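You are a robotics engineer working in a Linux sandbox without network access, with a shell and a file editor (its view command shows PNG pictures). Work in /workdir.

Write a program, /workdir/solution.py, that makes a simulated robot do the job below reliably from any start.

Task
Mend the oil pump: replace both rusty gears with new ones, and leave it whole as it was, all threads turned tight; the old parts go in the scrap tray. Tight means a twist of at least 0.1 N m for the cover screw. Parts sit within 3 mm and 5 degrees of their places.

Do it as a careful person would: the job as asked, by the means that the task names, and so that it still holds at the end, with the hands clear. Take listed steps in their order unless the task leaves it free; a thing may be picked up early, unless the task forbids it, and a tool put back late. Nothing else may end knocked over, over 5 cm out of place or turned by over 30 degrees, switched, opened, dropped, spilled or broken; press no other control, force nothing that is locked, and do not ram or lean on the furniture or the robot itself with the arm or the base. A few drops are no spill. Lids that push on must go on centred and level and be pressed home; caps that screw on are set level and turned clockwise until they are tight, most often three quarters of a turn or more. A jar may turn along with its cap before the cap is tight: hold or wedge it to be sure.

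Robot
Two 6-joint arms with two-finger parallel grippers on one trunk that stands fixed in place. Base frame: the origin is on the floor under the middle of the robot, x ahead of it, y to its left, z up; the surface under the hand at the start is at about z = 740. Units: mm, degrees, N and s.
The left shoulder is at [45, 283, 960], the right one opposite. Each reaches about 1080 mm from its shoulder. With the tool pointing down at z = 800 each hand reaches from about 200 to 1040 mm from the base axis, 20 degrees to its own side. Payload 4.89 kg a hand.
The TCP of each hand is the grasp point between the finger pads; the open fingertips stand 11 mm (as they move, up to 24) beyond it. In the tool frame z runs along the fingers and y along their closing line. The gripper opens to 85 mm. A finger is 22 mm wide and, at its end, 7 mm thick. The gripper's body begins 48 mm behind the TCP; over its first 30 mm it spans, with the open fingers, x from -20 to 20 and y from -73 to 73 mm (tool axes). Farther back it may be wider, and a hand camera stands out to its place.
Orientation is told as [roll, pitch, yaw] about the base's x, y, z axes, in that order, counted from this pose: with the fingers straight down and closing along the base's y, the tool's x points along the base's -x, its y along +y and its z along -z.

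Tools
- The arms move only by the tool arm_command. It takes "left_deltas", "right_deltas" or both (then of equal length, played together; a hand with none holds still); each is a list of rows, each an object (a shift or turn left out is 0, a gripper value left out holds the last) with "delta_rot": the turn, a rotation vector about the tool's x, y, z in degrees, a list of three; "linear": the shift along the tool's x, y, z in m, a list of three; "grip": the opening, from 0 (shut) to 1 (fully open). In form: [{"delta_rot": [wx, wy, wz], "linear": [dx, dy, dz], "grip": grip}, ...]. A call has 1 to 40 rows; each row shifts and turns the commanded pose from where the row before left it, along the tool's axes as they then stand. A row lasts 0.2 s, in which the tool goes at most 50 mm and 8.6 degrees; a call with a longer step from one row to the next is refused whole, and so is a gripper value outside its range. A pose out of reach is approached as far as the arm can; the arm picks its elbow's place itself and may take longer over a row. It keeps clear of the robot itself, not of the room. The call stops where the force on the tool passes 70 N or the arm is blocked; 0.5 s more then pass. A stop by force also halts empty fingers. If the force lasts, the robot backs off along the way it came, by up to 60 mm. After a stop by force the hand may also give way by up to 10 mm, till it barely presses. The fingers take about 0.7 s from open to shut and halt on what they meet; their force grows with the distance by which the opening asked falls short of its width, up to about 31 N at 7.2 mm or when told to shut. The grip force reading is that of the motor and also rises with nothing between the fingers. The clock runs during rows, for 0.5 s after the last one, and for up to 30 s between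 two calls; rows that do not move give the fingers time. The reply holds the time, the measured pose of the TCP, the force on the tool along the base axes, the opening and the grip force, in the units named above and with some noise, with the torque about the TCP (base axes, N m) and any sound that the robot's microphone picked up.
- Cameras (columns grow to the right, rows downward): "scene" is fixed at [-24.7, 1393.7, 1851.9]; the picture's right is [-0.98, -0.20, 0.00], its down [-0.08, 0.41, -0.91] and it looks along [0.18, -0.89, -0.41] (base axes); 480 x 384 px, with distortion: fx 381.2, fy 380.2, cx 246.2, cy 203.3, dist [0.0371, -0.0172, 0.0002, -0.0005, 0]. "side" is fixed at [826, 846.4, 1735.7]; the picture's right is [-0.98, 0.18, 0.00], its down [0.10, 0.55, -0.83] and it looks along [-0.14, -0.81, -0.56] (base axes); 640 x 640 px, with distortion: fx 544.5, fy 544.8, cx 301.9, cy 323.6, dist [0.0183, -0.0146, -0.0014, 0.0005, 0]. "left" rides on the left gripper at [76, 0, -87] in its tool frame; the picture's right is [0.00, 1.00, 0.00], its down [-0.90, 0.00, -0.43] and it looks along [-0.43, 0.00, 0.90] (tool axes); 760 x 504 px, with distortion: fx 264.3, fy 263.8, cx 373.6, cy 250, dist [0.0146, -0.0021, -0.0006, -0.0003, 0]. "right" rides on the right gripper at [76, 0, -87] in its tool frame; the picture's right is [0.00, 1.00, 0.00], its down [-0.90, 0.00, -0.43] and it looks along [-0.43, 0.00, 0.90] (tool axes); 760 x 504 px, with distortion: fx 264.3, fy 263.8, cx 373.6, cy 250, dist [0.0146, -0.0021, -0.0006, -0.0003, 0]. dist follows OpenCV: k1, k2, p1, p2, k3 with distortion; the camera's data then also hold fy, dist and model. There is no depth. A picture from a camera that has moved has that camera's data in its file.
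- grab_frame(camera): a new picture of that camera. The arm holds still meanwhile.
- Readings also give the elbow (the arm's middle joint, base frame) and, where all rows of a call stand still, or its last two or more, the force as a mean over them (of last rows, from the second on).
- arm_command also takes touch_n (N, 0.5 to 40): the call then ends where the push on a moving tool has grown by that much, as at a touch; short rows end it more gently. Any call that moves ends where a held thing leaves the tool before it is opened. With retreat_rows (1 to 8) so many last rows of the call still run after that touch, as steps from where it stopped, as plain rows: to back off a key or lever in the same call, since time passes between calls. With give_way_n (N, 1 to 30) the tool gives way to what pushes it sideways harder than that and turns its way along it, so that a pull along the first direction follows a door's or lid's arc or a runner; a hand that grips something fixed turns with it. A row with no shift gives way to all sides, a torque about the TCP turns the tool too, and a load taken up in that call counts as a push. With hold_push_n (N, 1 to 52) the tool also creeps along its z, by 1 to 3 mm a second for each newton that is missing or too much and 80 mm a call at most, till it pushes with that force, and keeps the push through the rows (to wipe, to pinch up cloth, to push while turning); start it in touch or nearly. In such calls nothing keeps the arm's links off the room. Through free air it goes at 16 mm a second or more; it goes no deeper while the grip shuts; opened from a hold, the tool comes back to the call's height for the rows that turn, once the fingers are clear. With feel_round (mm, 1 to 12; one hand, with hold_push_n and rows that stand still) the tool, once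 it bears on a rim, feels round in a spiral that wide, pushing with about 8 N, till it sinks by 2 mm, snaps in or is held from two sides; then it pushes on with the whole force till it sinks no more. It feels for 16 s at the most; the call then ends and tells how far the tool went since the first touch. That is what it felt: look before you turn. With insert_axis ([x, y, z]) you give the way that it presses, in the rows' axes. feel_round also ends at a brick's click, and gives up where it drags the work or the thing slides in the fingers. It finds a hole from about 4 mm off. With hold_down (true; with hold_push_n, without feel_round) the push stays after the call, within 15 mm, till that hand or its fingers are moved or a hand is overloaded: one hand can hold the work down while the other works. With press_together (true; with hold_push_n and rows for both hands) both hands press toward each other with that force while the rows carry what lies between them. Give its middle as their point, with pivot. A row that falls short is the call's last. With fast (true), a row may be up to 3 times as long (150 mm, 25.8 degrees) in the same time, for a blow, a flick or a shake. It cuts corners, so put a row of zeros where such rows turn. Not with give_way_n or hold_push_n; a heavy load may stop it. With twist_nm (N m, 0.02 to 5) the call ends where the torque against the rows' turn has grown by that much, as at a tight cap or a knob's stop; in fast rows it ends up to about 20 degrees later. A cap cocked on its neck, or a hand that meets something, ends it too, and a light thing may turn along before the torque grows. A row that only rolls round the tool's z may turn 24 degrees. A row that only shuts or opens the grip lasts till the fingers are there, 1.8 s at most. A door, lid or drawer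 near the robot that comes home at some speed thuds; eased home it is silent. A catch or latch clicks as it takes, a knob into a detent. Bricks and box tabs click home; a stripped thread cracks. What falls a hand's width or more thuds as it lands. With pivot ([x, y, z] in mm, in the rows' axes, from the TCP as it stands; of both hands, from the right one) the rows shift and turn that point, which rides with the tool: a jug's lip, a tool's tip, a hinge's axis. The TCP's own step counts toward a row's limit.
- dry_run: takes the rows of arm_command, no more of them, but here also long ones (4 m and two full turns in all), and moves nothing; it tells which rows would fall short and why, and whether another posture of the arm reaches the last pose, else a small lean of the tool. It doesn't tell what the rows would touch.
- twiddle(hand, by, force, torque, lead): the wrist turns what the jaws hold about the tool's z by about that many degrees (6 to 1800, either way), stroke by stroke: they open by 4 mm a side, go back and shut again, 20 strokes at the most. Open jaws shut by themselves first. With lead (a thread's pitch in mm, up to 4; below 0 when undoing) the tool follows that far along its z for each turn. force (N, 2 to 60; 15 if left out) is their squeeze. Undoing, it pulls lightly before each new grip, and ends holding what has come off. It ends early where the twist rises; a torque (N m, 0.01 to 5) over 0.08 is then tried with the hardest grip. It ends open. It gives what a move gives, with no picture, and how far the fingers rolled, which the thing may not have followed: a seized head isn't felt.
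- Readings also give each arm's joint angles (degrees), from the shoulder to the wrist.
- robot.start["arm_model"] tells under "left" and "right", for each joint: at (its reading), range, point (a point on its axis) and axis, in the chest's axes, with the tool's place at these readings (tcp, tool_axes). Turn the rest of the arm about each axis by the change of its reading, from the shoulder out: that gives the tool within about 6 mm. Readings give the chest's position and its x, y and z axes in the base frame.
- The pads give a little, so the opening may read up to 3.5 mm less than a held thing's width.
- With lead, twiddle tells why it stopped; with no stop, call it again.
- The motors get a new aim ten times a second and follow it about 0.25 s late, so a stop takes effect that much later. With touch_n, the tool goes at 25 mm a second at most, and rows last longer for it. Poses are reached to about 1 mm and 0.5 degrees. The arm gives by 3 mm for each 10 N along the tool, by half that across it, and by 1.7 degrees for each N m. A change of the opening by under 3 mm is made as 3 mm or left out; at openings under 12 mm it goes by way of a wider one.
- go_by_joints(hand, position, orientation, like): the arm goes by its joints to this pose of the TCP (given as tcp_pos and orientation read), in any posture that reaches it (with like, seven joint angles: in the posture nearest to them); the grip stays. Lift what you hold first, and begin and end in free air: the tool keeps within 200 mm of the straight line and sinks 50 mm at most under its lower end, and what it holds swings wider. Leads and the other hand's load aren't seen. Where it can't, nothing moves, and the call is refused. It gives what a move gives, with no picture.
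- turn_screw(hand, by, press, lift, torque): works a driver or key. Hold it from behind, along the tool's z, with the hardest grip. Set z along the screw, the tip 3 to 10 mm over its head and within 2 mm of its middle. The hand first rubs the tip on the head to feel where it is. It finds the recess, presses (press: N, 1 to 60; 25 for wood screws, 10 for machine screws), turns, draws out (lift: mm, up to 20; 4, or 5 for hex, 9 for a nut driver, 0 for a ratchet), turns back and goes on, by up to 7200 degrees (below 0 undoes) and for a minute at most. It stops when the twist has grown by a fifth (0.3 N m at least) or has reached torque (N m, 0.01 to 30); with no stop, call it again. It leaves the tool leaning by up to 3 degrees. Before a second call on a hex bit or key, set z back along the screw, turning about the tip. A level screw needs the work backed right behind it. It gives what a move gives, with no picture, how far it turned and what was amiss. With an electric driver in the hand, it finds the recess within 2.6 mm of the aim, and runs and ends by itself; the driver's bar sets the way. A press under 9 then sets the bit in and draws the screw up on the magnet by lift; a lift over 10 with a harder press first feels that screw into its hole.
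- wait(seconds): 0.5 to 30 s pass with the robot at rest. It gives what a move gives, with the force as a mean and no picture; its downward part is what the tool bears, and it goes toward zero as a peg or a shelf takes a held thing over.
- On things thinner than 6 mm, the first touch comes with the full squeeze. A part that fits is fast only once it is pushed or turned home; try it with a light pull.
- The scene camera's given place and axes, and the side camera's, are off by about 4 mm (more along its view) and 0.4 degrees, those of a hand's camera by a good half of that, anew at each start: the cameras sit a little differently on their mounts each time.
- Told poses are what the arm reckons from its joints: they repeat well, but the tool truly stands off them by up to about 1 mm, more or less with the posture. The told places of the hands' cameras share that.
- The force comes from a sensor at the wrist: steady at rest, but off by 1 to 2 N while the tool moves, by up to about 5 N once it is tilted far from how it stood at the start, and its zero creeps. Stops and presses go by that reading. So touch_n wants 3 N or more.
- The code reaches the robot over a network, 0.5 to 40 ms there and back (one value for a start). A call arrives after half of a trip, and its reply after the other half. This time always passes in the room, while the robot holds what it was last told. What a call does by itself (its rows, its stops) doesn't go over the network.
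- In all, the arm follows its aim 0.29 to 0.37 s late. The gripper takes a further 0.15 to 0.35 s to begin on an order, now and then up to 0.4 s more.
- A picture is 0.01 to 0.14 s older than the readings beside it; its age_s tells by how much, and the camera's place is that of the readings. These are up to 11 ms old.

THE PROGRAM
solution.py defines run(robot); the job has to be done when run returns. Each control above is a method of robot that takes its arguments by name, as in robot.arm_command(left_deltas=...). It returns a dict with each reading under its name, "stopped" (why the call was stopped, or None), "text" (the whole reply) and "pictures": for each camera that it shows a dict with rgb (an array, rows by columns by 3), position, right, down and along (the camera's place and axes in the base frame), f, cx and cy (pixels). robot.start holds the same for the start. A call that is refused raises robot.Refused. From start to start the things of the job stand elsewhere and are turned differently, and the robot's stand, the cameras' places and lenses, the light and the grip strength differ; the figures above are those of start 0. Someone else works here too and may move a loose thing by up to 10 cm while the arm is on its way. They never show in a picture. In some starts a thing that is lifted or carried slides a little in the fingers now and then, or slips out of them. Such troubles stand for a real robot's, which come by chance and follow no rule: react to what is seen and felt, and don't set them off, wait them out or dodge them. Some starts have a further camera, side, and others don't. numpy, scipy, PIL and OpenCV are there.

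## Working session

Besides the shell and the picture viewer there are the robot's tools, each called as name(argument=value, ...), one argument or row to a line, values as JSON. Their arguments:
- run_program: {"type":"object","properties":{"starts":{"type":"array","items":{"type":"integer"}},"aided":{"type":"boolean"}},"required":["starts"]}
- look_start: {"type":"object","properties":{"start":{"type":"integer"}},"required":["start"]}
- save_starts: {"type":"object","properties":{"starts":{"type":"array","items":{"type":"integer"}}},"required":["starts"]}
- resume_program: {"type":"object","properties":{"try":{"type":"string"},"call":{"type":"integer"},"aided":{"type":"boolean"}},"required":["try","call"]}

Start 0 reads:
t: 0.0
left_tcp_pos: [557.1, 228.8, 1093.6]
left_orientation: [0.0, 0.1, 0.0]
left_ft_force: [0.0, 0.0, 0.0]
left_ft_torque: [0.0, 0.0, 0.0]
left_width: 85.3
left_finger_force: 0.0
left_joint angles: [6.5, 3.6, 0.0, 93.5, 97.0, 90.0, 6.5]
left_elbow: [85.9, 410.0, 1384.0]
right_tcp_pos: [653.6, -274.4, 1050.8]
right_orientation: [0.0, 0.1, 0.0]
right_ft_force: [0.0, 0.0, 0.0]
right_ft_torque: [0.0, 0.0, 0.0]
right_width: 85.3
right_finger_force: 0.1
right_joint angles: [1.1, 15.3, 0.0, 86.0, 101.3, 90.0, 1.1]
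right_elbow: [172.0, -411.0, 1370.0]
chest position: [-0.2, -0.1, 960.0]
chest axes: [[1.0, 0.0002, 0.0], [-0.0002, 1.0, 0.0], [0.0, 0.0, 1.0]]
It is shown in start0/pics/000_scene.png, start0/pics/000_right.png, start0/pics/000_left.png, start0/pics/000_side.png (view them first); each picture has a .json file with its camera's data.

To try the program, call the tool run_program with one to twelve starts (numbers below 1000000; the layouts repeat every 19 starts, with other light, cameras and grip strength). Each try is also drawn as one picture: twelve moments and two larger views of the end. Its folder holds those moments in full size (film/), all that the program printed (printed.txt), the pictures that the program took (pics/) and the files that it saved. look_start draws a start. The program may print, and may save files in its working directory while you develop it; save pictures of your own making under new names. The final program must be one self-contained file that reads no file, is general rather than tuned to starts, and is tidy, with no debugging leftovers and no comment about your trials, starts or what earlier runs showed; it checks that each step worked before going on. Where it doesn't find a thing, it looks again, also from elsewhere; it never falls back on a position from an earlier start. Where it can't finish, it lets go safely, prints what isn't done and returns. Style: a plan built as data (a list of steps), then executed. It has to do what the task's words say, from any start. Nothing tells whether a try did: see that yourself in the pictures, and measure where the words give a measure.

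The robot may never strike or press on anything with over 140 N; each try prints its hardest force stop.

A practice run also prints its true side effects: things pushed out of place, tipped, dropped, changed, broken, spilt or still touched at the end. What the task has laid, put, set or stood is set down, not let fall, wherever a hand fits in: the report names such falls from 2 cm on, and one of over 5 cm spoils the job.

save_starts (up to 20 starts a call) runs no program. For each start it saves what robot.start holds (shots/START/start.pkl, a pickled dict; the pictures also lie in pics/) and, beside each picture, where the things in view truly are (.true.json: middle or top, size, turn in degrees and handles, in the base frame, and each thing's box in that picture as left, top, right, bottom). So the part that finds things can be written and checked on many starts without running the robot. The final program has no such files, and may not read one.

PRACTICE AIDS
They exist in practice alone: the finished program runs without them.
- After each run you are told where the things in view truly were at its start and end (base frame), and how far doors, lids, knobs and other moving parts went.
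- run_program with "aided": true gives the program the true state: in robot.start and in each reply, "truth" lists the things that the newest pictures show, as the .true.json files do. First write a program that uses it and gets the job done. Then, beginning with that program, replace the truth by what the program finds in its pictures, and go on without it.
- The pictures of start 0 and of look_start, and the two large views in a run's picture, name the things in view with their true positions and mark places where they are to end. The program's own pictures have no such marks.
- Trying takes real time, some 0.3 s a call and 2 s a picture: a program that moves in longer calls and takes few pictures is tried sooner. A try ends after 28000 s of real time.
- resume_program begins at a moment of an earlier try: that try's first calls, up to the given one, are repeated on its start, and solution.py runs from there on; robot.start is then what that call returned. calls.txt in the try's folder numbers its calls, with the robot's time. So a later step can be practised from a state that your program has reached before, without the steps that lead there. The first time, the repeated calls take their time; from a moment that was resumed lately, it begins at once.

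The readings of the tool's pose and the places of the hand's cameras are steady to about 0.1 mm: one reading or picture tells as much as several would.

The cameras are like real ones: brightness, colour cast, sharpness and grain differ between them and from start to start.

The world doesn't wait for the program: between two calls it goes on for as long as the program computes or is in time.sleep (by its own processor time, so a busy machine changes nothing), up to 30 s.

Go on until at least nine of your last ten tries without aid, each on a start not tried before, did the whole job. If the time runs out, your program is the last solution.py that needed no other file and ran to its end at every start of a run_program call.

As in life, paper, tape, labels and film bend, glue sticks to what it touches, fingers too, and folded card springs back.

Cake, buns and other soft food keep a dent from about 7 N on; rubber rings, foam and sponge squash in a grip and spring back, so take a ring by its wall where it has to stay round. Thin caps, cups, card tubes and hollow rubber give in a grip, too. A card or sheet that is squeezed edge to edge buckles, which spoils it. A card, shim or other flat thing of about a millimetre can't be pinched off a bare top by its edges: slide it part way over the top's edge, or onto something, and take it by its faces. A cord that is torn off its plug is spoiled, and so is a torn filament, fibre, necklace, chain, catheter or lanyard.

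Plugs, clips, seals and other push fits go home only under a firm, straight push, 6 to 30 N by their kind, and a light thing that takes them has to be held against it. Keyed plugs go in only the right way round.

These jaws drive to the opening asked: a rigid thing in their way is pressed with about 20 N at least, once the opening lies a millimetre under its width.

```bash
cd /workdir; ls -laR . | head -50; cat start0/pics/*.json; nproc; free -g; python3 -V
```

```text
.:
total 16
drwxr-xr-x  4 agent agent 4096 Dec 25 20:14 .
drwxr-xr-x 22 root  root  4096 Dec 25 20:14 ..
drwxr-xr-x  2 agent agent 4096 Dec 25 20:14 pics
drwxr-xr-x  3 agent agent 4096 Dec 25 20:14 start0

./pics:
total 8
drwxr-xr-x 2 agent agent 4096 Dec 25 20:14 .
drwxr-xr-x 4 agent agent 4096 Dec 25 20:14 ..

./start0:
total 12
drwxr-xr-x 3 agent agent 4096 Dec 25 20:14 .
drwxr-xr-x 4 agent agent 4096 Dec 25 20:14 ..
drwxr-xr-x 2 agent agent 4096 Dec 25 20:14 pics

./start0/pics:
total 1984
drwxr-xr-x 2 agent agent   4096 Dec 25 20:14 .
drwxr-xr-x 3 agent agent   4096 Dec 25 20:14 ..
-rw-r--r-- 1 agent agent    273 Jan  1  1970 000_left.json
-rw-r--r-- 1 agent agent 534466 Jan  1  1970 000_left.png
-rw-r--r-- 1 agent agent    275 Jan  1  1970 000_right.json
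-rw-r--r-- 1 agent agent 451694 Jan  1  1970 000_right.png
-rw-r--r-- 1 agent agent    275 Jan  1  1970 000_scene.json
-rw-r--r-- 1 agent agent 335351 Jan  1  1970 000_scene.png
-rw-r--r-- 1 agent agent    274 Jan  1  1970 000_side.json
-rw-r--r-- 1 agent agent 678892 Jan  1  1970 000_side.png
{"position": [481.4, 228.7, 1181.2], "right": [0.0014, 1.0, 0.0002], "down": [0.9036, -0.0014, 0.4284], "along": [0.4284, -0.0005, -0.9036], "f": 264.3, "cx": 373.6, "cy": 250.0, "fy": 263.8, "dist": [0.0146, -0.0021, -0.0006, -0.0003, 0], "model": "radial", "age_s": 0.04}{"position": [577.9, -274.5, 1137.9], "right": [0.0007, 1.0, 0.0002], "down": [0.9033, -0.0007, 0.4288], "along": [0.4288, -0.0001, -0.9033], "f": 264.3, "cx": 373.6, "cy": 250.0, "fy": 263.8, "dist": [0.0146, -0.0021, -0.0006, -0.0003, 0], "model": "radial", "age_s": 0.049}{"position": [-24.7, 1393.7, 1851.9], "right": [-0.9793, -0.2025, 0.0], "down": [-0.0839, 0.4059, -0.91], "along": [0.1842, -0.8912, -0.4145], "f": 381.2, "cx": 246.2, "cy": 203.3, "fy": 380.2, "dist": [0.0371, -0.0172, 0.0002, -0.0005, 0], "model": "radial", "age_s": 0.092}{"position": [826.0, 846.4, 1735.7], "right": [-0.9845, 0.1755, 0.0], "down": [0.0989, 0.5547, -0.8262], "along": [-0.145, -0.8133, -0.5634], "f": 544.5, "cx": 301.9, "cy": 323.6, "fy": 544.8, "dist": [0.0183, -0.0146, -0.0014, 0.0005, 0], "model": "radial", "age_s": 0.099}2
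               total        used        free      shared  buff/cache   available
Mem:               3           0           3           0           0           3
Swap:              0           0           0
Python 3.13.15
```

View /workdir/start0/pics/000_scene.png

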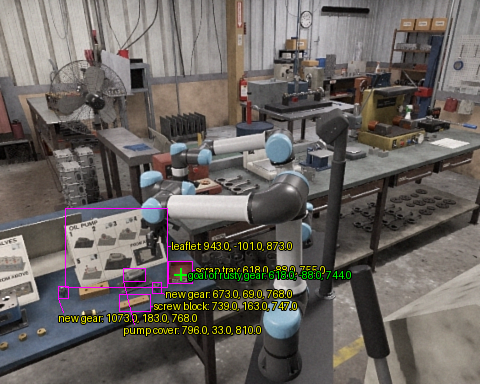

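View /workdir/start0/pics/000_right.png

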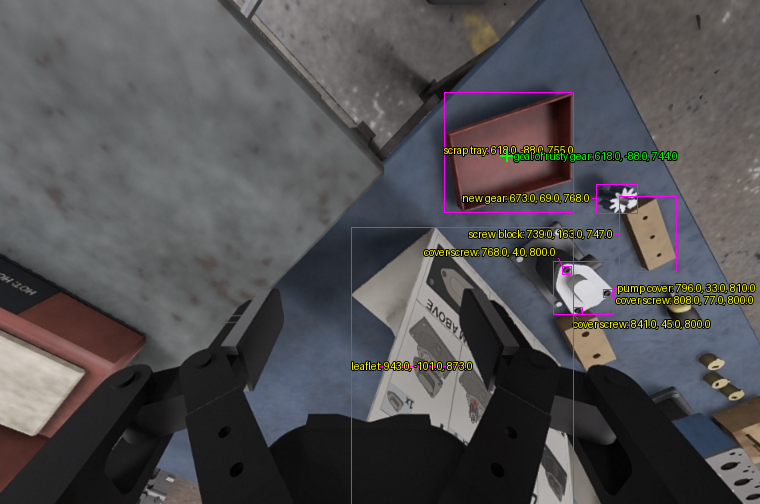

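View /workdir/start0/pics/000_left.png

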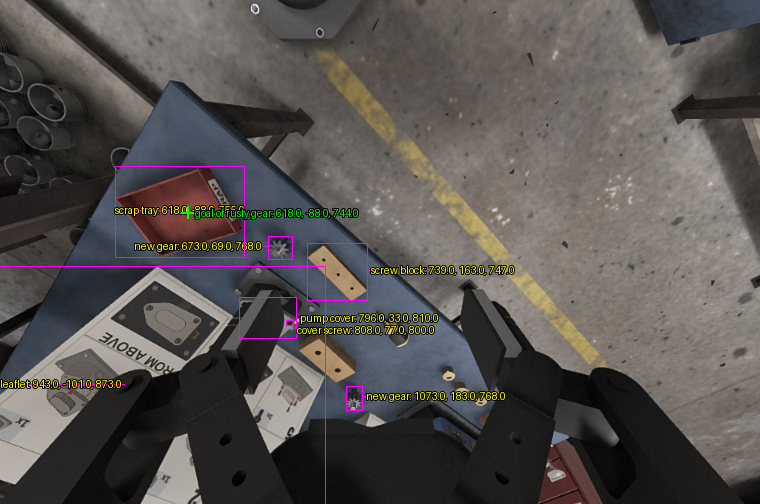

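View /workdir/start0/pics/000_side.png

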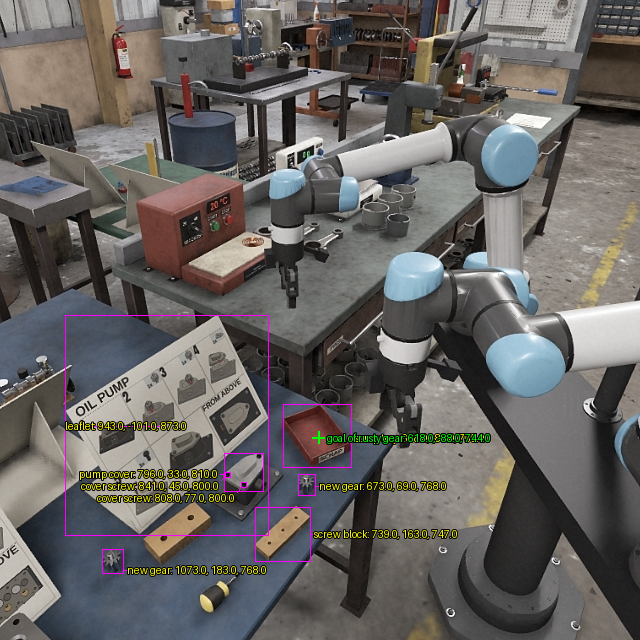

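save_starts(
  starts=[0,1,2,3,4,5,6,7,8,9,10,11,12,13,14,15,16,17,18],
)

```text
shots/0: start.pkl, pics/000_scene.true.json, pics/000_right.true.json, pics/000_left.true.json, pics/000_side.true.json
shots/1: start.pkl, pics/000_scene.true.json, pics/000_right.true.json, pics/000_left.true.json, pics/000_side.true.json
shots/2: start.pkl, pics/000_scene.true.json, pics/000_right.true.json, pics/000_left.true.json, pics/000_side.true.json
shots/3: start.pkl, pics/000_scene.true.json, pics/000_right.true.json, pics/000_left.true.json, pics/000_side.true.json
shots/4: start.pkl, pics/000_scene.true.json, pics/000_right.true.json, pics/000_left.true.json, pics/000_side.true.json
shots/5: start.pkl, pics/000_scene.true.json, pics/000_right.true.json, pics/000_left.true.json, pics/000_side.true.json
shots/6: start.pkl, pics/000_scene.true.json, pics/000_right.true.json, pics/000_left.true.json, pics/000_side.true.json
shots/7: start.pkl, pics/000_scene.true.json, pics/000_right.true.json, pics/000_left.true.json, pics/000_side.true.json
shots/8: start.pkl, pics/000_scene.true.json, pics/000_right.true.json, pics/000_left.true.json, pics/000_side.true.json
shots/9: start.pkl, pics/000_scene.true.json, pics/000_right.true.json, pics/000_left.true.json, pics/000_side.true.json
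shots/10: start.pkl, pics/000_scene.true.json, pics/000_right.true.json, pics/000_left.true.json, pics/000_side.true.json
shots/11: start.pkl, pics/000_scene.true.json, pics/000_right.true.json, pics/000_left.true.json, pics/000_side.true.json
shots/12: start.pkl, pics/000_scene.true.json, pics/000_right.true.json, pics/000_left.true.json, pics/000_side.true.json
shots/13: start.pkl, pics/000_scene.true.json, pics/000_right.true.json, pics/000_left.true.json, pics/000_side.true.json
shots/14: start.pkl, pics/000_scene.true.json, pics/000_right.true.json, pics/000_left.true.json, pics/000_side.true.json
shots/15: start.pkl, pics/000_scene.true.json, pics/000_right.true.json, pics/000_left.true.json, pics/000_side.true.json
shots/16: start.pkl, pics/000_scene.true.json, pics/000_right.true.json, pics/000_left.true.json, pics/000_side.true.json
shots/17: start.pkl, pics/000_scene.true.json, pics/000_right.true.json, pics/000_left.true.json, pics/000_side.true.json
shots/18: start.pkl, pics/000_scene.true.json, pics/000_right.true.json, pics/000_left.true.json, pics/000_side.true.json
```

```bash
cd /workdir; ls shots/0 shots/0/pics; for c in scene right left side; do echo $c; cat shots/0/pics/000_$c.true.json; echo; done; python3 -c "
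import pickle
d=pickle.load(open('shots/0/start.pkl','rb'))
for k,v in d.items():
    if k=='pictures':
        for c,p in v.items(): print(c,{a:(b if a!='rgb' else b.shape) for a,b in p.items()})
    else: print(k,v)
"; pip list 2>/dev/null; which gcc g++ cc
```

```text
shots/0:
pics
start.pkl

shots/0/pics:
000_left.json
000_left.png
000_left.true.json
000_right.json
000_right.png
000_right.true.json
000_scene.json
000_scene.png
000_scene.true.json
000_side.json
000_side.png
000_side.true.json
scene
{"time_s": 0.0, "things": [{"name": "new gear", "centre": [673.0, 69.0, 768.0], "size": [36.0, 34.0, 56.0], "yaw": 162.0, "tilt": 0, "foot_top_z": [740.0, 796.0], "box": [152, 282, 161, 293]}, {"name": "new gear", "centre": [1073.0, 183.0, 768.0], "size": [36.0, 34.0, 56.0], "yaw": 25.0, "tilt": 0, "foot_top_z": [740.0, 796.0], "box": [58, 286, 68, 298]}, {"name": "pump cover", "centre": [796.0, 33.0, 810.0], "size": [98.0, 64.0, 24.0], "yaw": -135.0, "tilt": 0, "foot_top_z": [798.0, 822.0], "box": [123, 268, 145, 281]}, {"name": "cover screw", "centre": [808.0, 77.0, 800.0], "size": [11.0, 11.0, 20.0], "yaw": -135.0, "tilt": 0, "foot_top_z": [790.0, 810.0]}, {"name": "cover screw", "centre": [841.0, 45.0, 800.0], "size": [11.0, 11.0, 20.0], "yaw": -135.0, "tilt": 0, "foot_top_z": [790.0, 810.0]}, {"name": "cover screw", "centre": [768.0, 4.0, 800.0], "size": [11.0, 11.0, 20.0], "yaw": -135.0, "tilt": 0, "foot_top_z": [790.0, 810.0]}, {"name": "scrap tray", "top": [618.0, -88.0, 744.0], "size": [100.0, 140.0], "yaw": -163.0}, {"name": "scrap tray", "centre": [618.0, -88.0, 755.0], "size": [110.0, 150.0, 30.0], "yaw": -163.0, "tilt": 0, "foot_top_z": [740.0, 770.0], "box": [168, 261, 192, 283]}, {"name": "screw block", "centre": [739.0, 163.0, 747.0], "size": [124.0, 40.0,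 14.0], "yaw": -142.0, "tilt": 0, "foot_top_z": [740.0, 754.0], "box": [119, 294, 150, 311]}, {"name": "leaflet", "centre": [943.0, -101.0, 873.0], "size": [420.0, 193.0, 265.0], "yaw": -137.0, "tilt": 0, "foot_top_z": [740.0, 1005.0], "box": [65, 208, 167, 287]}]}
right
{"time_s": 0.0, "things": [{"name": "new gear", "centre": [673.0, 69.0, 768.0], "size": [36.0, 34.0, 56.0], "yaw": 162.0, "tilt": 0, "foot_top_z": [740.0, 796.0], "box": [596, 184, 637, 213]}, {"name": "new gear", "centre": [1073.0, 183.0, 768.0], "size": [36.0, 34.0, 56.0], "yaw": 25.0, "tilt": 0, "foot_top_z": [740.0, 796.0]}, {"name": "pump cover", "centre": [796.0, 33.0, 810.0], "size": [98.0, 64.0, 24.0], "yaw": -135.0, "tilt": 0, "foot_top_z": [798.0, 822.0], "box": [553, 261, 613, 314]}, {"name": "cover screw", "centre": [808.0, 77.0, 800.0], "size": [11.0, 11.0, 20.0], "yaw": -135.0, "tilt": 0, "foot_top_z": [790.0, 810.0], "box": [603, 289, 612, 297]}, {"name": "cover screw", "centre": [841.0, 45.0, 800.0], "size": [11.0, 11.0, 20.0], "yaw": -135.0, "tilt": 0, "foot_top_z": [790.0, 810.0], "box": [573, 307, 582, 314]}, {"name": "cover screw", "centre": [768.0, 4.0, 800.0], "size": [11.0, 11.0, 20.0], "yaw": -135.0, "tilt": 0, "foot_top_z": [790.0, 810.0], "box": [562, 266, 571, 274]}, {"name": "scrap tray", "top": [618.0, -88.0, 744.0], "size": [100.0, 140.0], "yaw": -163.0}, {"name": "scrap tray", "centre": [618.0, -88.0, 755.0], "size": [110.0, 150.0, 30.0], "yaw": -163.0, "tilt": 0, "foot_top_z": [740.0, 770.0], "box": [444, 92, 573, 212]}, {"name": "screw block", "centre": [739.0, 163.0, 747.0], "size": [124.0, 40.0, 14.0], "yaw": -142.0, "tilt": 0, "foot_top_z": [740.0, 754.0], "box": [619, 196, 676, 271]}, {"name": "leaflet", "centre": [943.0, -101.0, 873.0], "size": [420.0, 193.0, 265.0],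 "yaw": -137.0, "tilt": 0, "foot_top_z": [740.0, 1005.0], "box": [351, 227, 573, 506]}]}
left
{"time_s": 0.0, "things": [{"name": "new gear", "centre": [673.0, 69.0, 768.0], "size": [36.0, 34.0, 56.0], "yaw": 162.0, "tilt": 0, "foot_top_z": [740.0, 796.0], "box": [268, 236, 292, 259]}, {"name": "new gear", "centre": [1073.0, 183.0, 768.0], "size": [36.0, 34.0, 56.0], "yaw": 25.0, "tilt": 0, "foot_top_z": [740.0, 796.0], "box": [346, 386, 362, 410]}, {"name": "pump cover", "centre": [796.0, 33.0, 810.0], "size": [98.0, 64.0, 24.0], "yaw": -135.0, "tilt": 0, "foot_top_z": [798.0, 822.0], "box": [239, 297, 296, 338]}, {"name": "cover screw", "centre": [808.0, 77.0, 800.0], "size": [11.0, 11.0, 20.0], "yaw": -135.0, "tilt": 0, "foot_top_z": [790.0, 810.0], "box": [286, 320, 293, 325]}, {"name": "cover screw", "centre": [841.0, 45.0, 800.0], "size": [11.0, 11.0, 20.0], "yaw": -135.0, "tilt": 0, "foot_top_z": [790.0, 810.0]}, {"name": "cover screw", "centre": [768.0, 4.0, 800.0], "size": [11.0, 11.0, 20.0], "yaw": -135.0, "tilt": 0, "foot_top_z": [790.0, 810.0]}, {"name": "scrap tray", "top": [618.0, -88.0, 744.0], "size": [100.0, 140.0], "yaw": -163.0}, {"name": "scrap tray", "centre": [618.0, -88.0, 755.0], "size": [110.0, 150.0, 30.0], "yaw": -163.0, "tilt": 0, "foot_top_z": [740.0, 770.0], "box": [115, 166, 244, 257]}, {"name": "screw block", "centre": [739.0, 163.0, 747.0], "size": [124.0, 40.0, 14.0], "yaw": -142.0, "tilt": 0, "foot_top_z": [740.0, 754.0], "box": [307, 243, 367, 300]}, {"name": "leaflet", "centre": [943.0, -101.0, 873.0], "size": [420.0, 193.0, 265.0], "yaw": -137.0, "tilt": 0, "foot_top_z": [740.0, 1005.0], "box": [-17, 266, 325, 508]}]}
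side
{"time_s": 0.0, "things": [{"name": "new gear", "centre": [673.0, 69.0, 768.0], "size": [36.0, 34.0, 56.0], "yaw": 162.0, "tilt": 0, "foot_top_z": [740.0, 796.0], "box": [298, 474, 315, 495]}, {"name": "new gear", "centre": [1073.0, 183.0, 768.0], "size": [36.0, 34.0, 56.0], "yaw": 25.0, "tilt": 0, "foot_top_z": [740.0, 796.0], "box": [102, 549, 123, 573]}, {"name": "pump cover", "centre": [796.0, 33.0, 810.0], "size": [98.0, 64.0, 24.0], "yaw": -135.0, "tilt": 0, "foot_top_z": [798.0, 822.0], "box": [224, 453, 263, 491]}, {"name": "cover screw", "centre": [808.0, 77.0, 800.0], "size": [11.0, 11.0, 20.0], "yaw": -135.0, "tilt": 0, "foot_top_z": [790.0, 810.0], "box": [241, 482, 246, 487]}, {"name": "cover screw", "centre": [841.0, 45.0, 800.0], "size": [11.0, 11.0, 20.0], "yaw": -135.0, "tilt": 0, "foot_top_z": [790.0, 810.0], "box": [225, 472, 230, 477]}, {"name": "cover screw", "centre": [768.0, 4.0, 800.0], "size": [11.0, 11.0, 20.0], "yaw": -135.0, "tilt": 0, "foot_top_z": [790.0, 810.0]}, {"name": "scrap tray", "top": [618.0, -88.0, 744.0], "size": [100.0, 140.0], "yaw": -163.0}, {"name": "scrap tray", "centre": [618.0, -88.0, 755.0], "size": [110.0, 150.0, 30.0], "yaw": -163.0, "tilt": 0, "foot_top_z": [740.0, 770.0], "box": [283, 404, 351, 467]}, {"name": "screw block", "centre": [739.0, 163.0, 747.0], "size": [124.0, 40.0, 14.0], "yaw": -142.0, "tilt": 0, "foot_top_z": [740.0, 754.0], "box": [255, 507, 310, 561]}, {"name": "leaflet", "centre": [943.0, -101.0, 873.0], "size": [420.0, 193.0, 265.0], "yaw": -137.0, "tilt": 0, "foot_top_z": [740.0, 1005.0], "box": [65, 315, 268, 535]}]}
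stopped None
text t: 0.0
left_tcp_pos: [557.1, 228.8, 1093.6]
left_orientation: [0.0, 0.1, 0.0]
left_ft_force: [0.0, 0.0, 0.0]
left_ft_torque: [0.0, 0.0, 0.0]
left_width: 85.3
left_finger_force: 0.0
left_joint angles: [6.5, 3.6, 0.0, 93.5, 97.0, 90.0, 6.5]
left_elbow: [85.9, 410.0, 1384.0]
right_tcp_pos: [653.6, -274.4, 1050.8]
right_orientation: [0.0, 0.1, 0.0]
right_ft_force: [0.0, 0.0, 0.0]
right_ft_torque: [0.0, 0.0, 0.0]
right_width: 85.3
right_finger_force: 0.1
right_joint angles: [1.1, 15.3, 0.0, 86.0, 101.3, 90.0, 1.1]
right_elbow: [172.0, -411.0, 1370.0]
chest position: [-0.2, -0.1, 960.0]
chest axes: [[1.0, 0.0002, 0.0], [-0.0002, 1.0, 0.0], [0.0, 0.0, 1.0]]
t 0.0
left_tcp_pos [557.1, 228.8, 1093.6]
left_orientation [0.0, 0.1, 0.0]
left_ft_force [0.0, 0.0, 0.0]
left_ft_torque [0.0, 0.0, 0.0]
left_width 85.3
left_finger_force 0.0
left_joint angles [6.5, 3.6, 0.0, 93.5, 97.0, 90.0, 6.5]
left_elbow [85.9, 410.0, 1384.0]
right_tcp_pos [653.6, -274.4, 1050.8]
right_orientation [0.0, 0.1, 0.0]
right_ft_force [0.0, 0.0, 0.0]
right_ft_torque [0.0, 0.0, 0.0]
right_width 85.3
right_finger_force 0.1
right_joint angles [1.1, 15.3, 0.0, 86.0, 101.3, 90.0, 1.1]
right_elbow [172.0, -411.0, 1370.0]
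chest position [-0.2, -0.1, 960.0]
chest axes [[1.0, 0.0002, 0.0], [-0.0002, 1.0, 0.0], [0.0, 0.0, 1.0]]
scene {'position': array([ -24.7, 1393.7, 1851.9]), 'right': array([-0.9793, -0.2025,  0.    ]), 'down': array([-0.0839,  0.4059, -0.91  ]), 'along': array([ 0.1842, -0.8912, -0.4145]), 'f': 381.2, 'cx': 246.2, 'cy': 203.3, 'fy': 380.2, 'dist': array([ 0.0371, -0.0172,  0.0002, -0.0005,  0.    ]), 'model': 'radial', 'age_s': 0.092, 'rgb': (384, 480, 3)}
right {'position': array([ 577.9, -274.5, 1137.9]), 'right': array([7.e-04, 1.e+00, 2.e-04]), 'down': array([ 9.033e-01, -7.000e-04,  4.288e-01]), 'along': array([ 4.288e-01, -1.000e-04, -9.033e-01]), 'f': 264.3, 'cx': 373.6, 'cy': 250.0, 'fy': 263.8, 'dist': array([ 0.0146, -0.0021, -0.0006, -0.0003,  0.    ]), 'model': 'radial', 'age_s': 0.049, 'rgb': (504, 760, 3)}
left {'position': array([ 481.4,  228.7, 1181.2]), 'right': array([1.4e-03, 1.0e+00, 2.0e-04]), 'down': array([ 0.9036, -0.0014,  0.4284]), 'along': array([ 4.284e-01, -5.000e-04, -9.036e-01]), 'f': 264.3, 'cx': 373.6, 'cy': 250.0, 'fy': 263.8, 'dist': array([ 0.0146, -0.0021, -0.0006, -0.0003,  0.    ]), 'model': 'radial', 'age_s': 0.04, 'rgb': (504, 760, 3)}
side {'position': array([ 826. ,  846.4, 1735.7]), 'right': array([-0.9845,  0.1755,  0.    ]), 'down': array([ 0.0989,  0.5547, -0.8262]), 'along': array([-0.145 , -0.8133, -0.5634]), 'f': 544.5, 'cx': 301.9, 'cy': 323.6, 'fy': 544.8, 'dist': array([ 0.0183, -0.0146, -0.0014,  0.0005,  0.    ]), 'model': 'radial', 'age_s': 0.099, 'rgb': (640, 640, 3)}
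arm_model {'left': {'at': [6.5, 3.64, 0.0, 93.45, 97.0, 90.02, 6.46], 'range': [[-170.0, 170.0], [-95.0, 112.0], [0.0, 0.0], [2.0, 164.0], [-66.0, 273.0], [-170.0, 170.0], [-175.0, 175.0]], 'point': [[60.0, 420.0, 0.0], [44.4, 282.9, 0.0], [44.4, 282.9, 0.0], [86.0, 410.0, 424.1], [472.5, 366.0, 375.8], [458.1, 239.8, 375.8], [557.3, 228.5, 275.6]], 'axis': [[0.0, 0.0, -1.0], [0.1131, 0.9936, 0.0], [0.0, 0.0, 0.0], [0.1131, 0.9936, 0.0], [-0.1131, -0.9936, 0.0], [0.9936, -0.1131, -0.0016], [0.0016, -0.0006, 1.0]], 'slides': [False, False, False, False, False, False, False], 'tcp': [557.1, 228.6, 133.5], 'tool_axes': [[-1.0, 0.0007, 0.0016], [0.0007, 1.0, 0.0006], [-0.0016, 0.0006, -1.0]]}, 'right': {'at': [1.08, 15.3, 0.0, 86.03, 101.27, 89.98, 1.08], 'range': [[-170.0, 170.0], [-95.0, 112.0], [0.0, 0.0], [2.0, 164.0], [-66.0, 273.0], [-170.0, 170.0], [-175.0, 175.0]], 'point': [[60.0, -420.0, 0.0], [57.4, -282.0, 0.0], [57.4, -282.0, 0.0], [172.0, -410.9, 409.9], [556.3, -403.7, 332.9], [553.9, -276.7, 332.9], [653.8, -274.8, 232.8]], 'axis': [[0.0, 0.0, 1.0], [-0.0188, 0.9998, 0.0], [0.0, 0.0, 0.0], [-0.0188, 0.9998, 0.0], [0.0188, -0.9998, 0.0], [-0.9998, -0.0188, 0.0011], [-0.0011, 0.0004, -1.0]], 'slides': [False, False, False, False, False, False, False], 'tcp': [653.6, -274.7, 90.8], 'tool_axes': [[-1.0, 0.0001, 0.0011], [0.0001, 1.0, 0.0004], [-0.0011, 0.0004, -1.0]]}}which: no gcc in (/usr/local/sbin:/usr/local/bin:/usr/sbin:/usr/bin:/sbin:/bin)
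which: no g++ in (/usr/local/sbin:/usr/local/bin:/usr/sbin:/usr/bin:/sbin:/bin)
which: no cc in (/usr/local/sbin:/usr/local/bin:/usr/sbin:/usr/bin:/sbin:/bin)
```

```bash
cd /workdir; python3 -c "
import pickle,json,glob
for s in range(19):
    d=pickle.load(open(f'shots/{s}/start.pkl','rb'))
    print('==',s,d['left_tcp_pos'],d['left_orientation'],d['right_tcp_pos'],d['right_orientation'],list(d['pictures']), d['chest position'], d['pictures']['left']['f'],d['pictures']['left']['rgb'].shape)
    seen=set()
    for f in glob.glob(f'shots/{s}/pics/*.true.json'):
        for t in json.load(open(f))['things']:
            t.pop('box',None)
            k=json.dumps(t)
            if k not in seen:
                seen.add(k)
                if 'centre' in t: print('   ',t['name'],t['centre'],t['size'],t['yaw'],t['tilt'])
"; python3 -c "
import cv2,scipy,numpy,PIL;print(cv2.__version__,scipy.__version__,numpy.__version__,PIL.__version__)
try:
  import matplotlib; print('mpl')
except Exception as e: print(e)"
```

```text
== 0 [557.1, 228.8, 1093.6] [0.0, 0.1, 0.0] [653.6, -274.4, 1050.8] [0.0, 0.1, 0.0] ['scene', 'right', 'left', 'side'] [-0.2, -0.1, 960.0] 264.3 (504, 760, 3)
    new gear [673.0, 69.0, 768.0] [36.0, 34.0, 56.0] 162.0 0
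    new gear [1073.0, 183.0, 768.0] [36.0, 34.0, 56.0] 25.0 0
    pump cover [796.0, 33.0, 810.0] [98.0, 64.0, 24.0] -135.0 0
    cover screw [808.0, 77.0, 800.0] [11.0, 11.0, 20.0] -135.0 0
    cover screw [841.0, 45.0, 800.0] [11.0, 11.0, 20.0] -135.0 0
    cover screw [768.0, 4.0, 800.0] [11.0, 11.0, 20.0] -135.0 0
    scrap tray [618.0, -88.0, 755.0] [110.0, 150.0, 30.0] -163.0 0
    screw block [739.0, 163.0, 747.0] [124.0, 40.0, 14.0] -142.0 0
    leaflet [943.0, -101.0, 873.0] [420.0, 193.0, 265.0] -137.0 0
== 1 [546.3, 247.1, 1038.1] [0.0, -0.1, 0.0] [657.8, -313.3, 1105.7] [0.1, -0.2, -0.1] ['scene', 'right', 'left', 'side'] [-0.3, -0.1, 960.0] 264.3 (504, 760, 3)
    new gear [708.0, 43.0, 768.0] [36.0, 34.0, 56.0] -159.0 0
    new gear [978.0, 203.0, 768.0] [36.0, 34.0, 56.0] 134.0 0
    pump cover [761.0, -3.0, 810.0] [98.0, 64.0, 24.0] -135.0 0
    cover screw [773.0, 42.0, 800.0] [11.0, 11.0, 20.0] -135.0 0
    cover screw [805.0, 9.0, 800.0] [11.0, 11.0, 20.0] -135.0 0
    cover screw [733.0, -31.0, 800.0] [11.0, 11.0, 20.0] -135.0 0
    leaflet [868.0, -171.0, 873.0] [420.0, 193.0, 265.0] -136.0 0
    scrap tray [631.0, -123.0, 755.0] [110.0, 150.0, 30.0] -139.0 0
    stubby screwdriver [837.0, 207.0, 756.0] [95.0, 36.0, 33.0] -137.0 0
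    screw block [870.0, 156.0, 747.0] [124.0, 40.0, 14.0] -135.0 0
== 2 [514.2, 223.1, 1076.1] [0.0, 0.0, 0.0] [551.3, -264.7, 1057.8] [0.0, 0.0, 0.0] ['scene', 'right', 'left', 'side'] [0.1, 0.1, 960.0] 264.3 (504, 760, 3)
    new gear [1023.0, 128.0, 768.0] [36.0, 34.0, 56.0] 175.0 0
    new gear [653.0, -22.0, 768.0] [36.0, 34.0, 56.0] -53.0 0
    pump cover [761.0, -74.0, 810.0] [98.0, 64.0, 24.0] -135.0 0
    cover screw [733.0, -102.0, 800.0] [11.0, 11.0, 20.0] -135.0 0
    scrap tray [629.0, -159.0, 755.0] [110.0, 150.0, 30.0] -152.0 0
    leaflet [890.0, -225.0, 873.0] [420.0, 193.0, 265.0] -134.0 0
    stubby screwdriver [746.0, 65.0, 756.0] [95.0, 36.0, 33.0] -114.0 0
== 3 [528.2, 186.0, 1024.6] [0.0, 0.0, 0.0] [513.9, -223.3, 1056.6] [0.1, 0.0, 0.0] ['scene', 'right', 'left', 'side'] [0.1, -0.1, 960.0] 264.3 (504, 760, 3)
    new gear [699.0, 86.0, 768.0] [36.0, 34.0, 56.0] 46.0 0
    new gear [890.0, 210.0, 768.0] [36.0, 34.0, 56.0] 177.0 0
    pump cover [725.0, -38.0, 810.0] [98.0, 64.0, 24.0] -135.0 0
    cover screw [697.0, -66.0, 800.0] [11.0, 11.0, 20.0] -135.0 0
    scrap tray [538.0, -112.0, 755.0] [110.0, 150.0, 30.0] -155.0 0
    stubby screwdriver [730.0, 178.0, 756.0] [95.0, 36.0, 33.0] -136.0 0
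    leaflet [848.0, -195.0, 873.0] [420.0, 193.0, 265.0] -135.0 0
    screw block [844.0, 155.0, 747.0] [124.0, 40.0, 14.0] -132.0 0
== 4 [635.9, 367.7, 1102.4] [0.0, 0.0, 0.1] [663.2, -288.8, 1051.5] [0.0, -0.1, 0.1] ['scene', 'right', 'left', 'side'] [-0.1, -0.1, 960.1] 264.3 (504, 760, 3)
    new gear [801.0, 155.0, 768.0] [36.0, 34.0, 56.0] -60.0 0
    new gear [720.0, 136.0, 768.0] [36.0, 34.0, 56.0] -55.0 0
    pump cover [796.0, 33.0, 810.0] [98.0, 64.0, 24.0] -135.0 0
    cover screw [808.0, 77.0, 800.0] [11.0, 11.0, 20.0] -135.0 0
    cover screw [841.0, 45.0, 800.0] [11.0, 11.0, 20.0] -135.0 0
    cover screw [768.0, 4.0, 800.0] [11.0, 11.0, 20.0] -135.0 0
    scrap tray [607.0, -36.0, 755.0] [110.0, 150.0, 30.0] -144.0 0
    leaflet [956.0, -101.0, 873.0] [420.0, 193.0, 265.0] -132.0 0
    stubby screwdriver [866.0, 284.0, 756.0] [95.0, 36.0, 33.0] -135.0 0
== 5 [532.7, 174.0, 1039.8] [0.0, 0.0, 0.0] [511.7, -228.3, 1077.1] [0.0, 0.0, 0.0] ['scene', 'right', 'left', 'side'] [-0.1, -0.1, 959.9] 264.3 (504, 760, 3)
    new gear [619.0, 39.0, 768.0] [36.0, 34.0, 56.0] 138.0 0
    new gear [710.0, 71.0, 768.0] [36.0, 34.0, 56.0] 21.0 0
    pump cover [725.0, -38.0, 810.0] [98.0, 64.0, 24.0] -135.0 0
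    cover screw [697.0, -66.0, 800.0] [11.0, 11.0, 20.0] -135.0 0
    scrap tray [524.0, -117.0, 755.0] [110.0, 150.0, 30.0] -136.0 0
    stubby screwdriver [790.0, 175.0, 756.0] [95.0, 36.0, 33.0] -129.0 0
    leaflet [845.0, -193.0, 873.0] [420.0, 193.0, 265.0] -137.0 0
    screw block [844.0, 131.0, 747.0] [124.0, 40.0, 14.0] -138.0 0
== 6 [514.7, 221.9, 1088.1] [0.0, 0.0, 0.0] [663.2, -243.2, 1019.2] [-0.1, -0.1, -0.1] ['scene', 'right', 'left', 'side'] [0.0, -0.1, 959.8] 264.3 (504, 760, 3)
    new gear [1036.0, 99.0, 768.0] [36.0, 34.0, 56.0] -174.0 0
    new gear [712.0, 86.0, 768.0] [36.0, 34.0, 56.0] -16.0 0
    pump cover [725.0, -38.0, 810.0] [98.0, 64.0, 24.0] -135.0 0
    cover screw [738.0, 7.0, 800.0] [11.0, 11.0, 20.0] -135.0 0
    cover screw [770.0, -26.0, 800.0] [11.0, 11.0, 20.0] -135.0 0
    cover screw [697.0, -66.0, 800.0] [11.0, 11.0, 20.0] -135.0 0
    scrap tray [552.0, -132.0, 755.0] [110.0, 150.0, 30.0] -127.0 0
    leaflet [908.0, -142.0, 873.0] [420.0, 193.0, 265.0] -136.0 0
    gear block [869.0, 44.0, 755.0] [124.0, 56.0, 30.0] -148.0 0
    stubby screwdriver [802.0, 181.0, 756.0] [95.0, 36.0, 33.0] -133.0 0
== 7 [571.9, 256.2, 1035.8] [0.0, -0.1, 0.0] [688.4, -311.7, 1020.6] [0.0, 0.0, 0.0] ['scene', 'right', 'left', 'side'] [-0.1, -0.2, 960.2] 264.3 (504, 760, 3)
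    new gear [668.0, 114.0, 768.0] [36.0, 34.0, 56.0] -10.0 0
    new gear [596.0, -24.0, 768.0] [36.0, 34.0, 56.0] -27.0 0
    pump cover [725.0, -38.0, 810.0] [98.0, 64.0, 24.0] -135.0 0
    cover screw [738.0, 7.0, 800.0] [11.0, 11.0, 20.0] -135.0 0
    cover screw [770.0, -26.0, 800.0] [11.0, 11.0, 20.0] -135.0 0
    cover screw [697.0, -66.0, 800.0] [11.0, 11.0, 20.0] -135.0 0
    leaflet [850.0, -213.0, 873.0] [420.0, 193.0, 265.0] -133.0 0
    scrap tray [561.0, -148.0, 755.0] [110.0, 150.0, 30.0] -123.0 0
    stubby screwdriver [761.0, 168.0, 756.0] [95.0, 36.0, 33.0] -118.0 0
    screw block [830.0, 118.0, 747.0] [124.0, 40.0, 14.0] -135.0 0
== 8 [599.0, 239.1, 1039.7] [0.0, 0.0, 0.0] [657.6, -175.9, 1002.7] [-0.1, 0.0, -0.2] ['scene', 'right', 'left', 'side'] [-0.0, 0.1, 959.9] 264.3 (504, 760, 3)
    new gear [729.0, 151.0, 768.0] [36.0, 34.0, 56.0] 74.0 0
    new gear [676.0, 122.0, 768.0] [36.0, 34.0, 56.0] -141.0 0
    pump cover [796.0, 33.0, 810.0] [98.0, 64.0, 24.0] -135.0 0
    cover screw [808.0, 77.0, 800.0] [11.0, 11.0, 20.0] -135.0 0
    cover screw [841.0, 45.0, 800.0] [11.0, 11.0, 20.0] -135.0 0
    cover screw [768.0, 4.0, 800.0] [11.0, 11.0, 20.0] -135.0 0
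    scrap tray [617.0, -78.0, 755.0] [110.0, 150.0, 30.0] -149.0 0
    stubby screwdriver [819.0, 247.0, 756.0] [95.0, 36.0, 33.0] -113.0 0
    leaflet [975.0, -93.0, 873.0] [420.0, 193.0, 265.0] -137.0 0
    screw block [887.0, 187.0, 747.0] [124.0, 40.0, 14.0] -135.0 0
== 9 [557.4, 232.0, 1090.1] [0.0, 0.0, 0.0] [605.2, -269.8, 1005.6] [0.0, 0.1, -0.1] ['scene', 'right', 'left', 'side'] [0.1, -0.0, 959.8] 264.3 (504, 760, 3)
    new gear [736.0, 95.0, 768.0] [36.0, 34.0, 56.0] 102.0 0
    new gear [678.0, 27.0, 768.0] [36.0, 34.0, 56.0] 3.0 0
    pump cover [796.0, -38.0, 810.0] [98.0, 64.0, 24.0] -135.0 0
    cover screw [808.0, 6.0, 800.0] [11.0, 11.0, 20.0] -135.0 0
    cover screw [768.0, -66.0, 800.0] [11.0, 11.0, 20.0] -135.0 0
    scrap tray [611.0, -134.0, 755.0] [110.0, 150.0, 30.0] -124.0 0
    leaflet [906.0, -200.0, 873.0] [420.0, 193.0, 265.0] -135.0 0
== 10 [572.2, 227.1, 1036.0] [0.0, 0.0, 0.0] [684.9, -256.1, 1014.5] [0.0, 0.0, 0.0] ['scene', 'right', 'left', 'side'] [-0.1, -0.0, 959.9] 264.3 (504, 760, 3)
    new gear [974.0, 139.0, 768.0] [36.0, 34.0, 56.0] 20.0 0
    new gear [699.0, 85.0, 768.0] [36.0, 34.0, 56.0] 6.0 0
    pump cover [725.0, -38.0, 810.0] [98.0, 64.0, 24.0] -135.0 0
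    cover screw [738.0, 7.0, 800.0] [11.0, 11.0, 20.0] -135.0 0
    cover screw [770.0, -26.0, 800.0] [11.0, 11.0, 20.0] -135.0 0
    cover screw [697.0, -66.0, 800.0] [11.0, 11.0, 20.0] -135.0 0
    leaflet [860.0, -192.0, 873.0] [420.0, 193.0, 265.0] -132.0 0
    scrap tray [548.0, -155.0, 755.0] [110.0, 150.0, 30.0] -112.0 0
    stubby screwdriver [791.0, 211.0, 756.0] [95.0, 36.0, 33.0] -121.0 0
    screw block [823.0, 107.0, 747.0] [124.0, 40.0, 14.0] -131.0 0
== 11 [561.3, 240.6, 1019.6] [0.0, 0.0, 0.0] [631.0, -342.2, 1024.1] [0.0, 0.0, 0.0] ['scene', 'right', 'left', 'side'] [-0.1, 0.0, 960.0] 264.3 (504, 760, 3)
    new gear [719.0, 67.0, 768.0] [36.0, 34.0, 56.0] -166.0 0
    new gear [1043.0, 87.0, 768.0] [36.0, 34.0, 56.0] -140.0 0
    pump cover [761.0, -73.0, 810.0] [98.0, 64.0, 24.0] -135.0 0
    cover screw [773.0, -29.0, 800.0] [11.0, 11.0, 20.0] -135.0 0
    cover screw [805.0, -61.0, 800.0] [11.0, 11.0, 20.0] -135.0 0
    cover screw [733.0, -102.0, 800.0] [11.0, 11.0, 20.0] -135.0 0
    scrap tray [574.0, -191.0, 755.0] [110.0, 150.0, 30.0] -161.0 0
    leaflet [911.0, -205.0, 873.0] [420.0, 193.0, 265.0] -132.0 0
    stubby screwdriver [863.0, 177.0, 756.0] [95.0, 36.0, 33.0] -115.0 0
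    screw block [864.0, 69.0, 747.0] [124.0, 40.0, 14.0] -139.0 0
== 12 [525.9, 193.9, 1096.6] [0.0, 0.0, 0.0] [706.2, -289.5, 1005.1] [0.0, -0.1, 0.0] ['scene', 'right', 'left', 'side'] [-0.1, 0.1, 960.0] 264.3 (504, 760, 3)
    new gear [729.0, 101.0, 768.0] [36.0, 34.0, 56.0] 25.0 0
    new gear [623.0, 17.0, 768.0] [36.0, 34.0, 56.0] 117.0 0
    pump cover [725.0, -38.0, 810.0] [98.0, 64.0, 24.0] -135.0 0
    cover screw [738.0, 6.0, 800.0] [11.0, 11.0, 20.0] -135.0 0
    cover screw [770.0, -26.0, 800.0] [11.0, 11.0, 20.0] -135.0 0
    cover screw [697.0, -66.0, 800.0] [11.0, 11.0, 20.0] -135.0 0
    leaflet [826.0, -224.0, 873.0] [420.0, 193.0, 265.0] -133.0 0
    scrap tray [561.0, -93.0, 755.0] [110.0, 150.0, 30.0] -164.0 0
    stubby screwdriver [792.0, 208.0, 756.0] [95.0, 36.0, 33.0] -96.0 0
== 13 [529.5, 184.6, 1106.8] [0.0, 0.0, 0.1] [645.1, -313.1, 1086.1] [0.0, -0.1, 0.0] ['scene', 'right', 'left', 'side'] [0.1, -0.0, 960.0] 264.3 (504, 760, 3)
    new gear [1012.0, 200.0, 768.0] [36.0, 34.0, 56.0] 13.0 0
    new gear [741.0, 24.0, 768.0] [36.0, 34.0, 56.0] 135.0 0
    pump cover [796.0, -38.0, 810.0] [98.0, 64.0, 24.0] -135.0 0
    cover screw [808.0, 7.0, 800.0] [11.0, 11.0, 20.0] -135.0 0
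    cover screw [841.0, -26.0, 800.0] [11.0, 11.0, 20.0] -135.0 0
    cover screw [768.0, -66.0, 800.0] [11.0, 11.0, 20.0] -135.0 0
    leaflet [880.0, -253.0, 873.0] [420.0, 193.0, 265.0] -137.0 0
    scrap tray [642.0, -77.0, 755.0] [110.0, 150.0, 30.0] -149.0 0
== 14 [609.5, 280.9, 1037.9] [0.0, 0.0, 0.0] [564.5, -265.9, 1030.6] [0.0, 0.0, 0.0] ['scene', 'right', 'left', 'side'] [-0.0, -0.1, 960.1] 264.3 (504, 760, 3)
    new gear [886.0, 16.0, 768.0] [36.0, 34.0, 56.0] 109.0 0
    new gear [1024.0, 296.0, 768.0] [36.0, 34.0, 56.0] 132.0 0
    pump cover [796.0, 33.0, 810.0] [98.0, 64.0, 24.0] -135.0 0
    cover screw [808.0, 77.0, 800.0] [11.0, 11.0, 20.0] -135.0 0
    cover screw [841.0, 45.0, 800.0] [11.0, 11.0, 20.0] -135.0 0
    cover screw [768.0, 4.0, 800.0] [11.0, 11.0, 20.0] -135.0 0
    stubby screwdriver [753.0, 152.0, 756.0] [95.0, 36.0, 33.0] -162.0 0
    scrap tray [651.0, -36.0, 755.0] [110.0, 150.0, 30.0] -148.0 0
    screw block [899.0, 215.0, 747.0] [124.0, 40.0, 14.0] -146.0 0
4.12.0 1.16.1 2.3.5 12.3.0
No module named 'matplotlib'Traceback (most recent call last):
  File "<string>", line 13, in <module>
    if 'centre' in t: print('   ',t['name'],t['centre'],t['size'],t['yaw'],t['tilt'])
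                                                        ~^^^^^^^^
KeyError: 'size'
```

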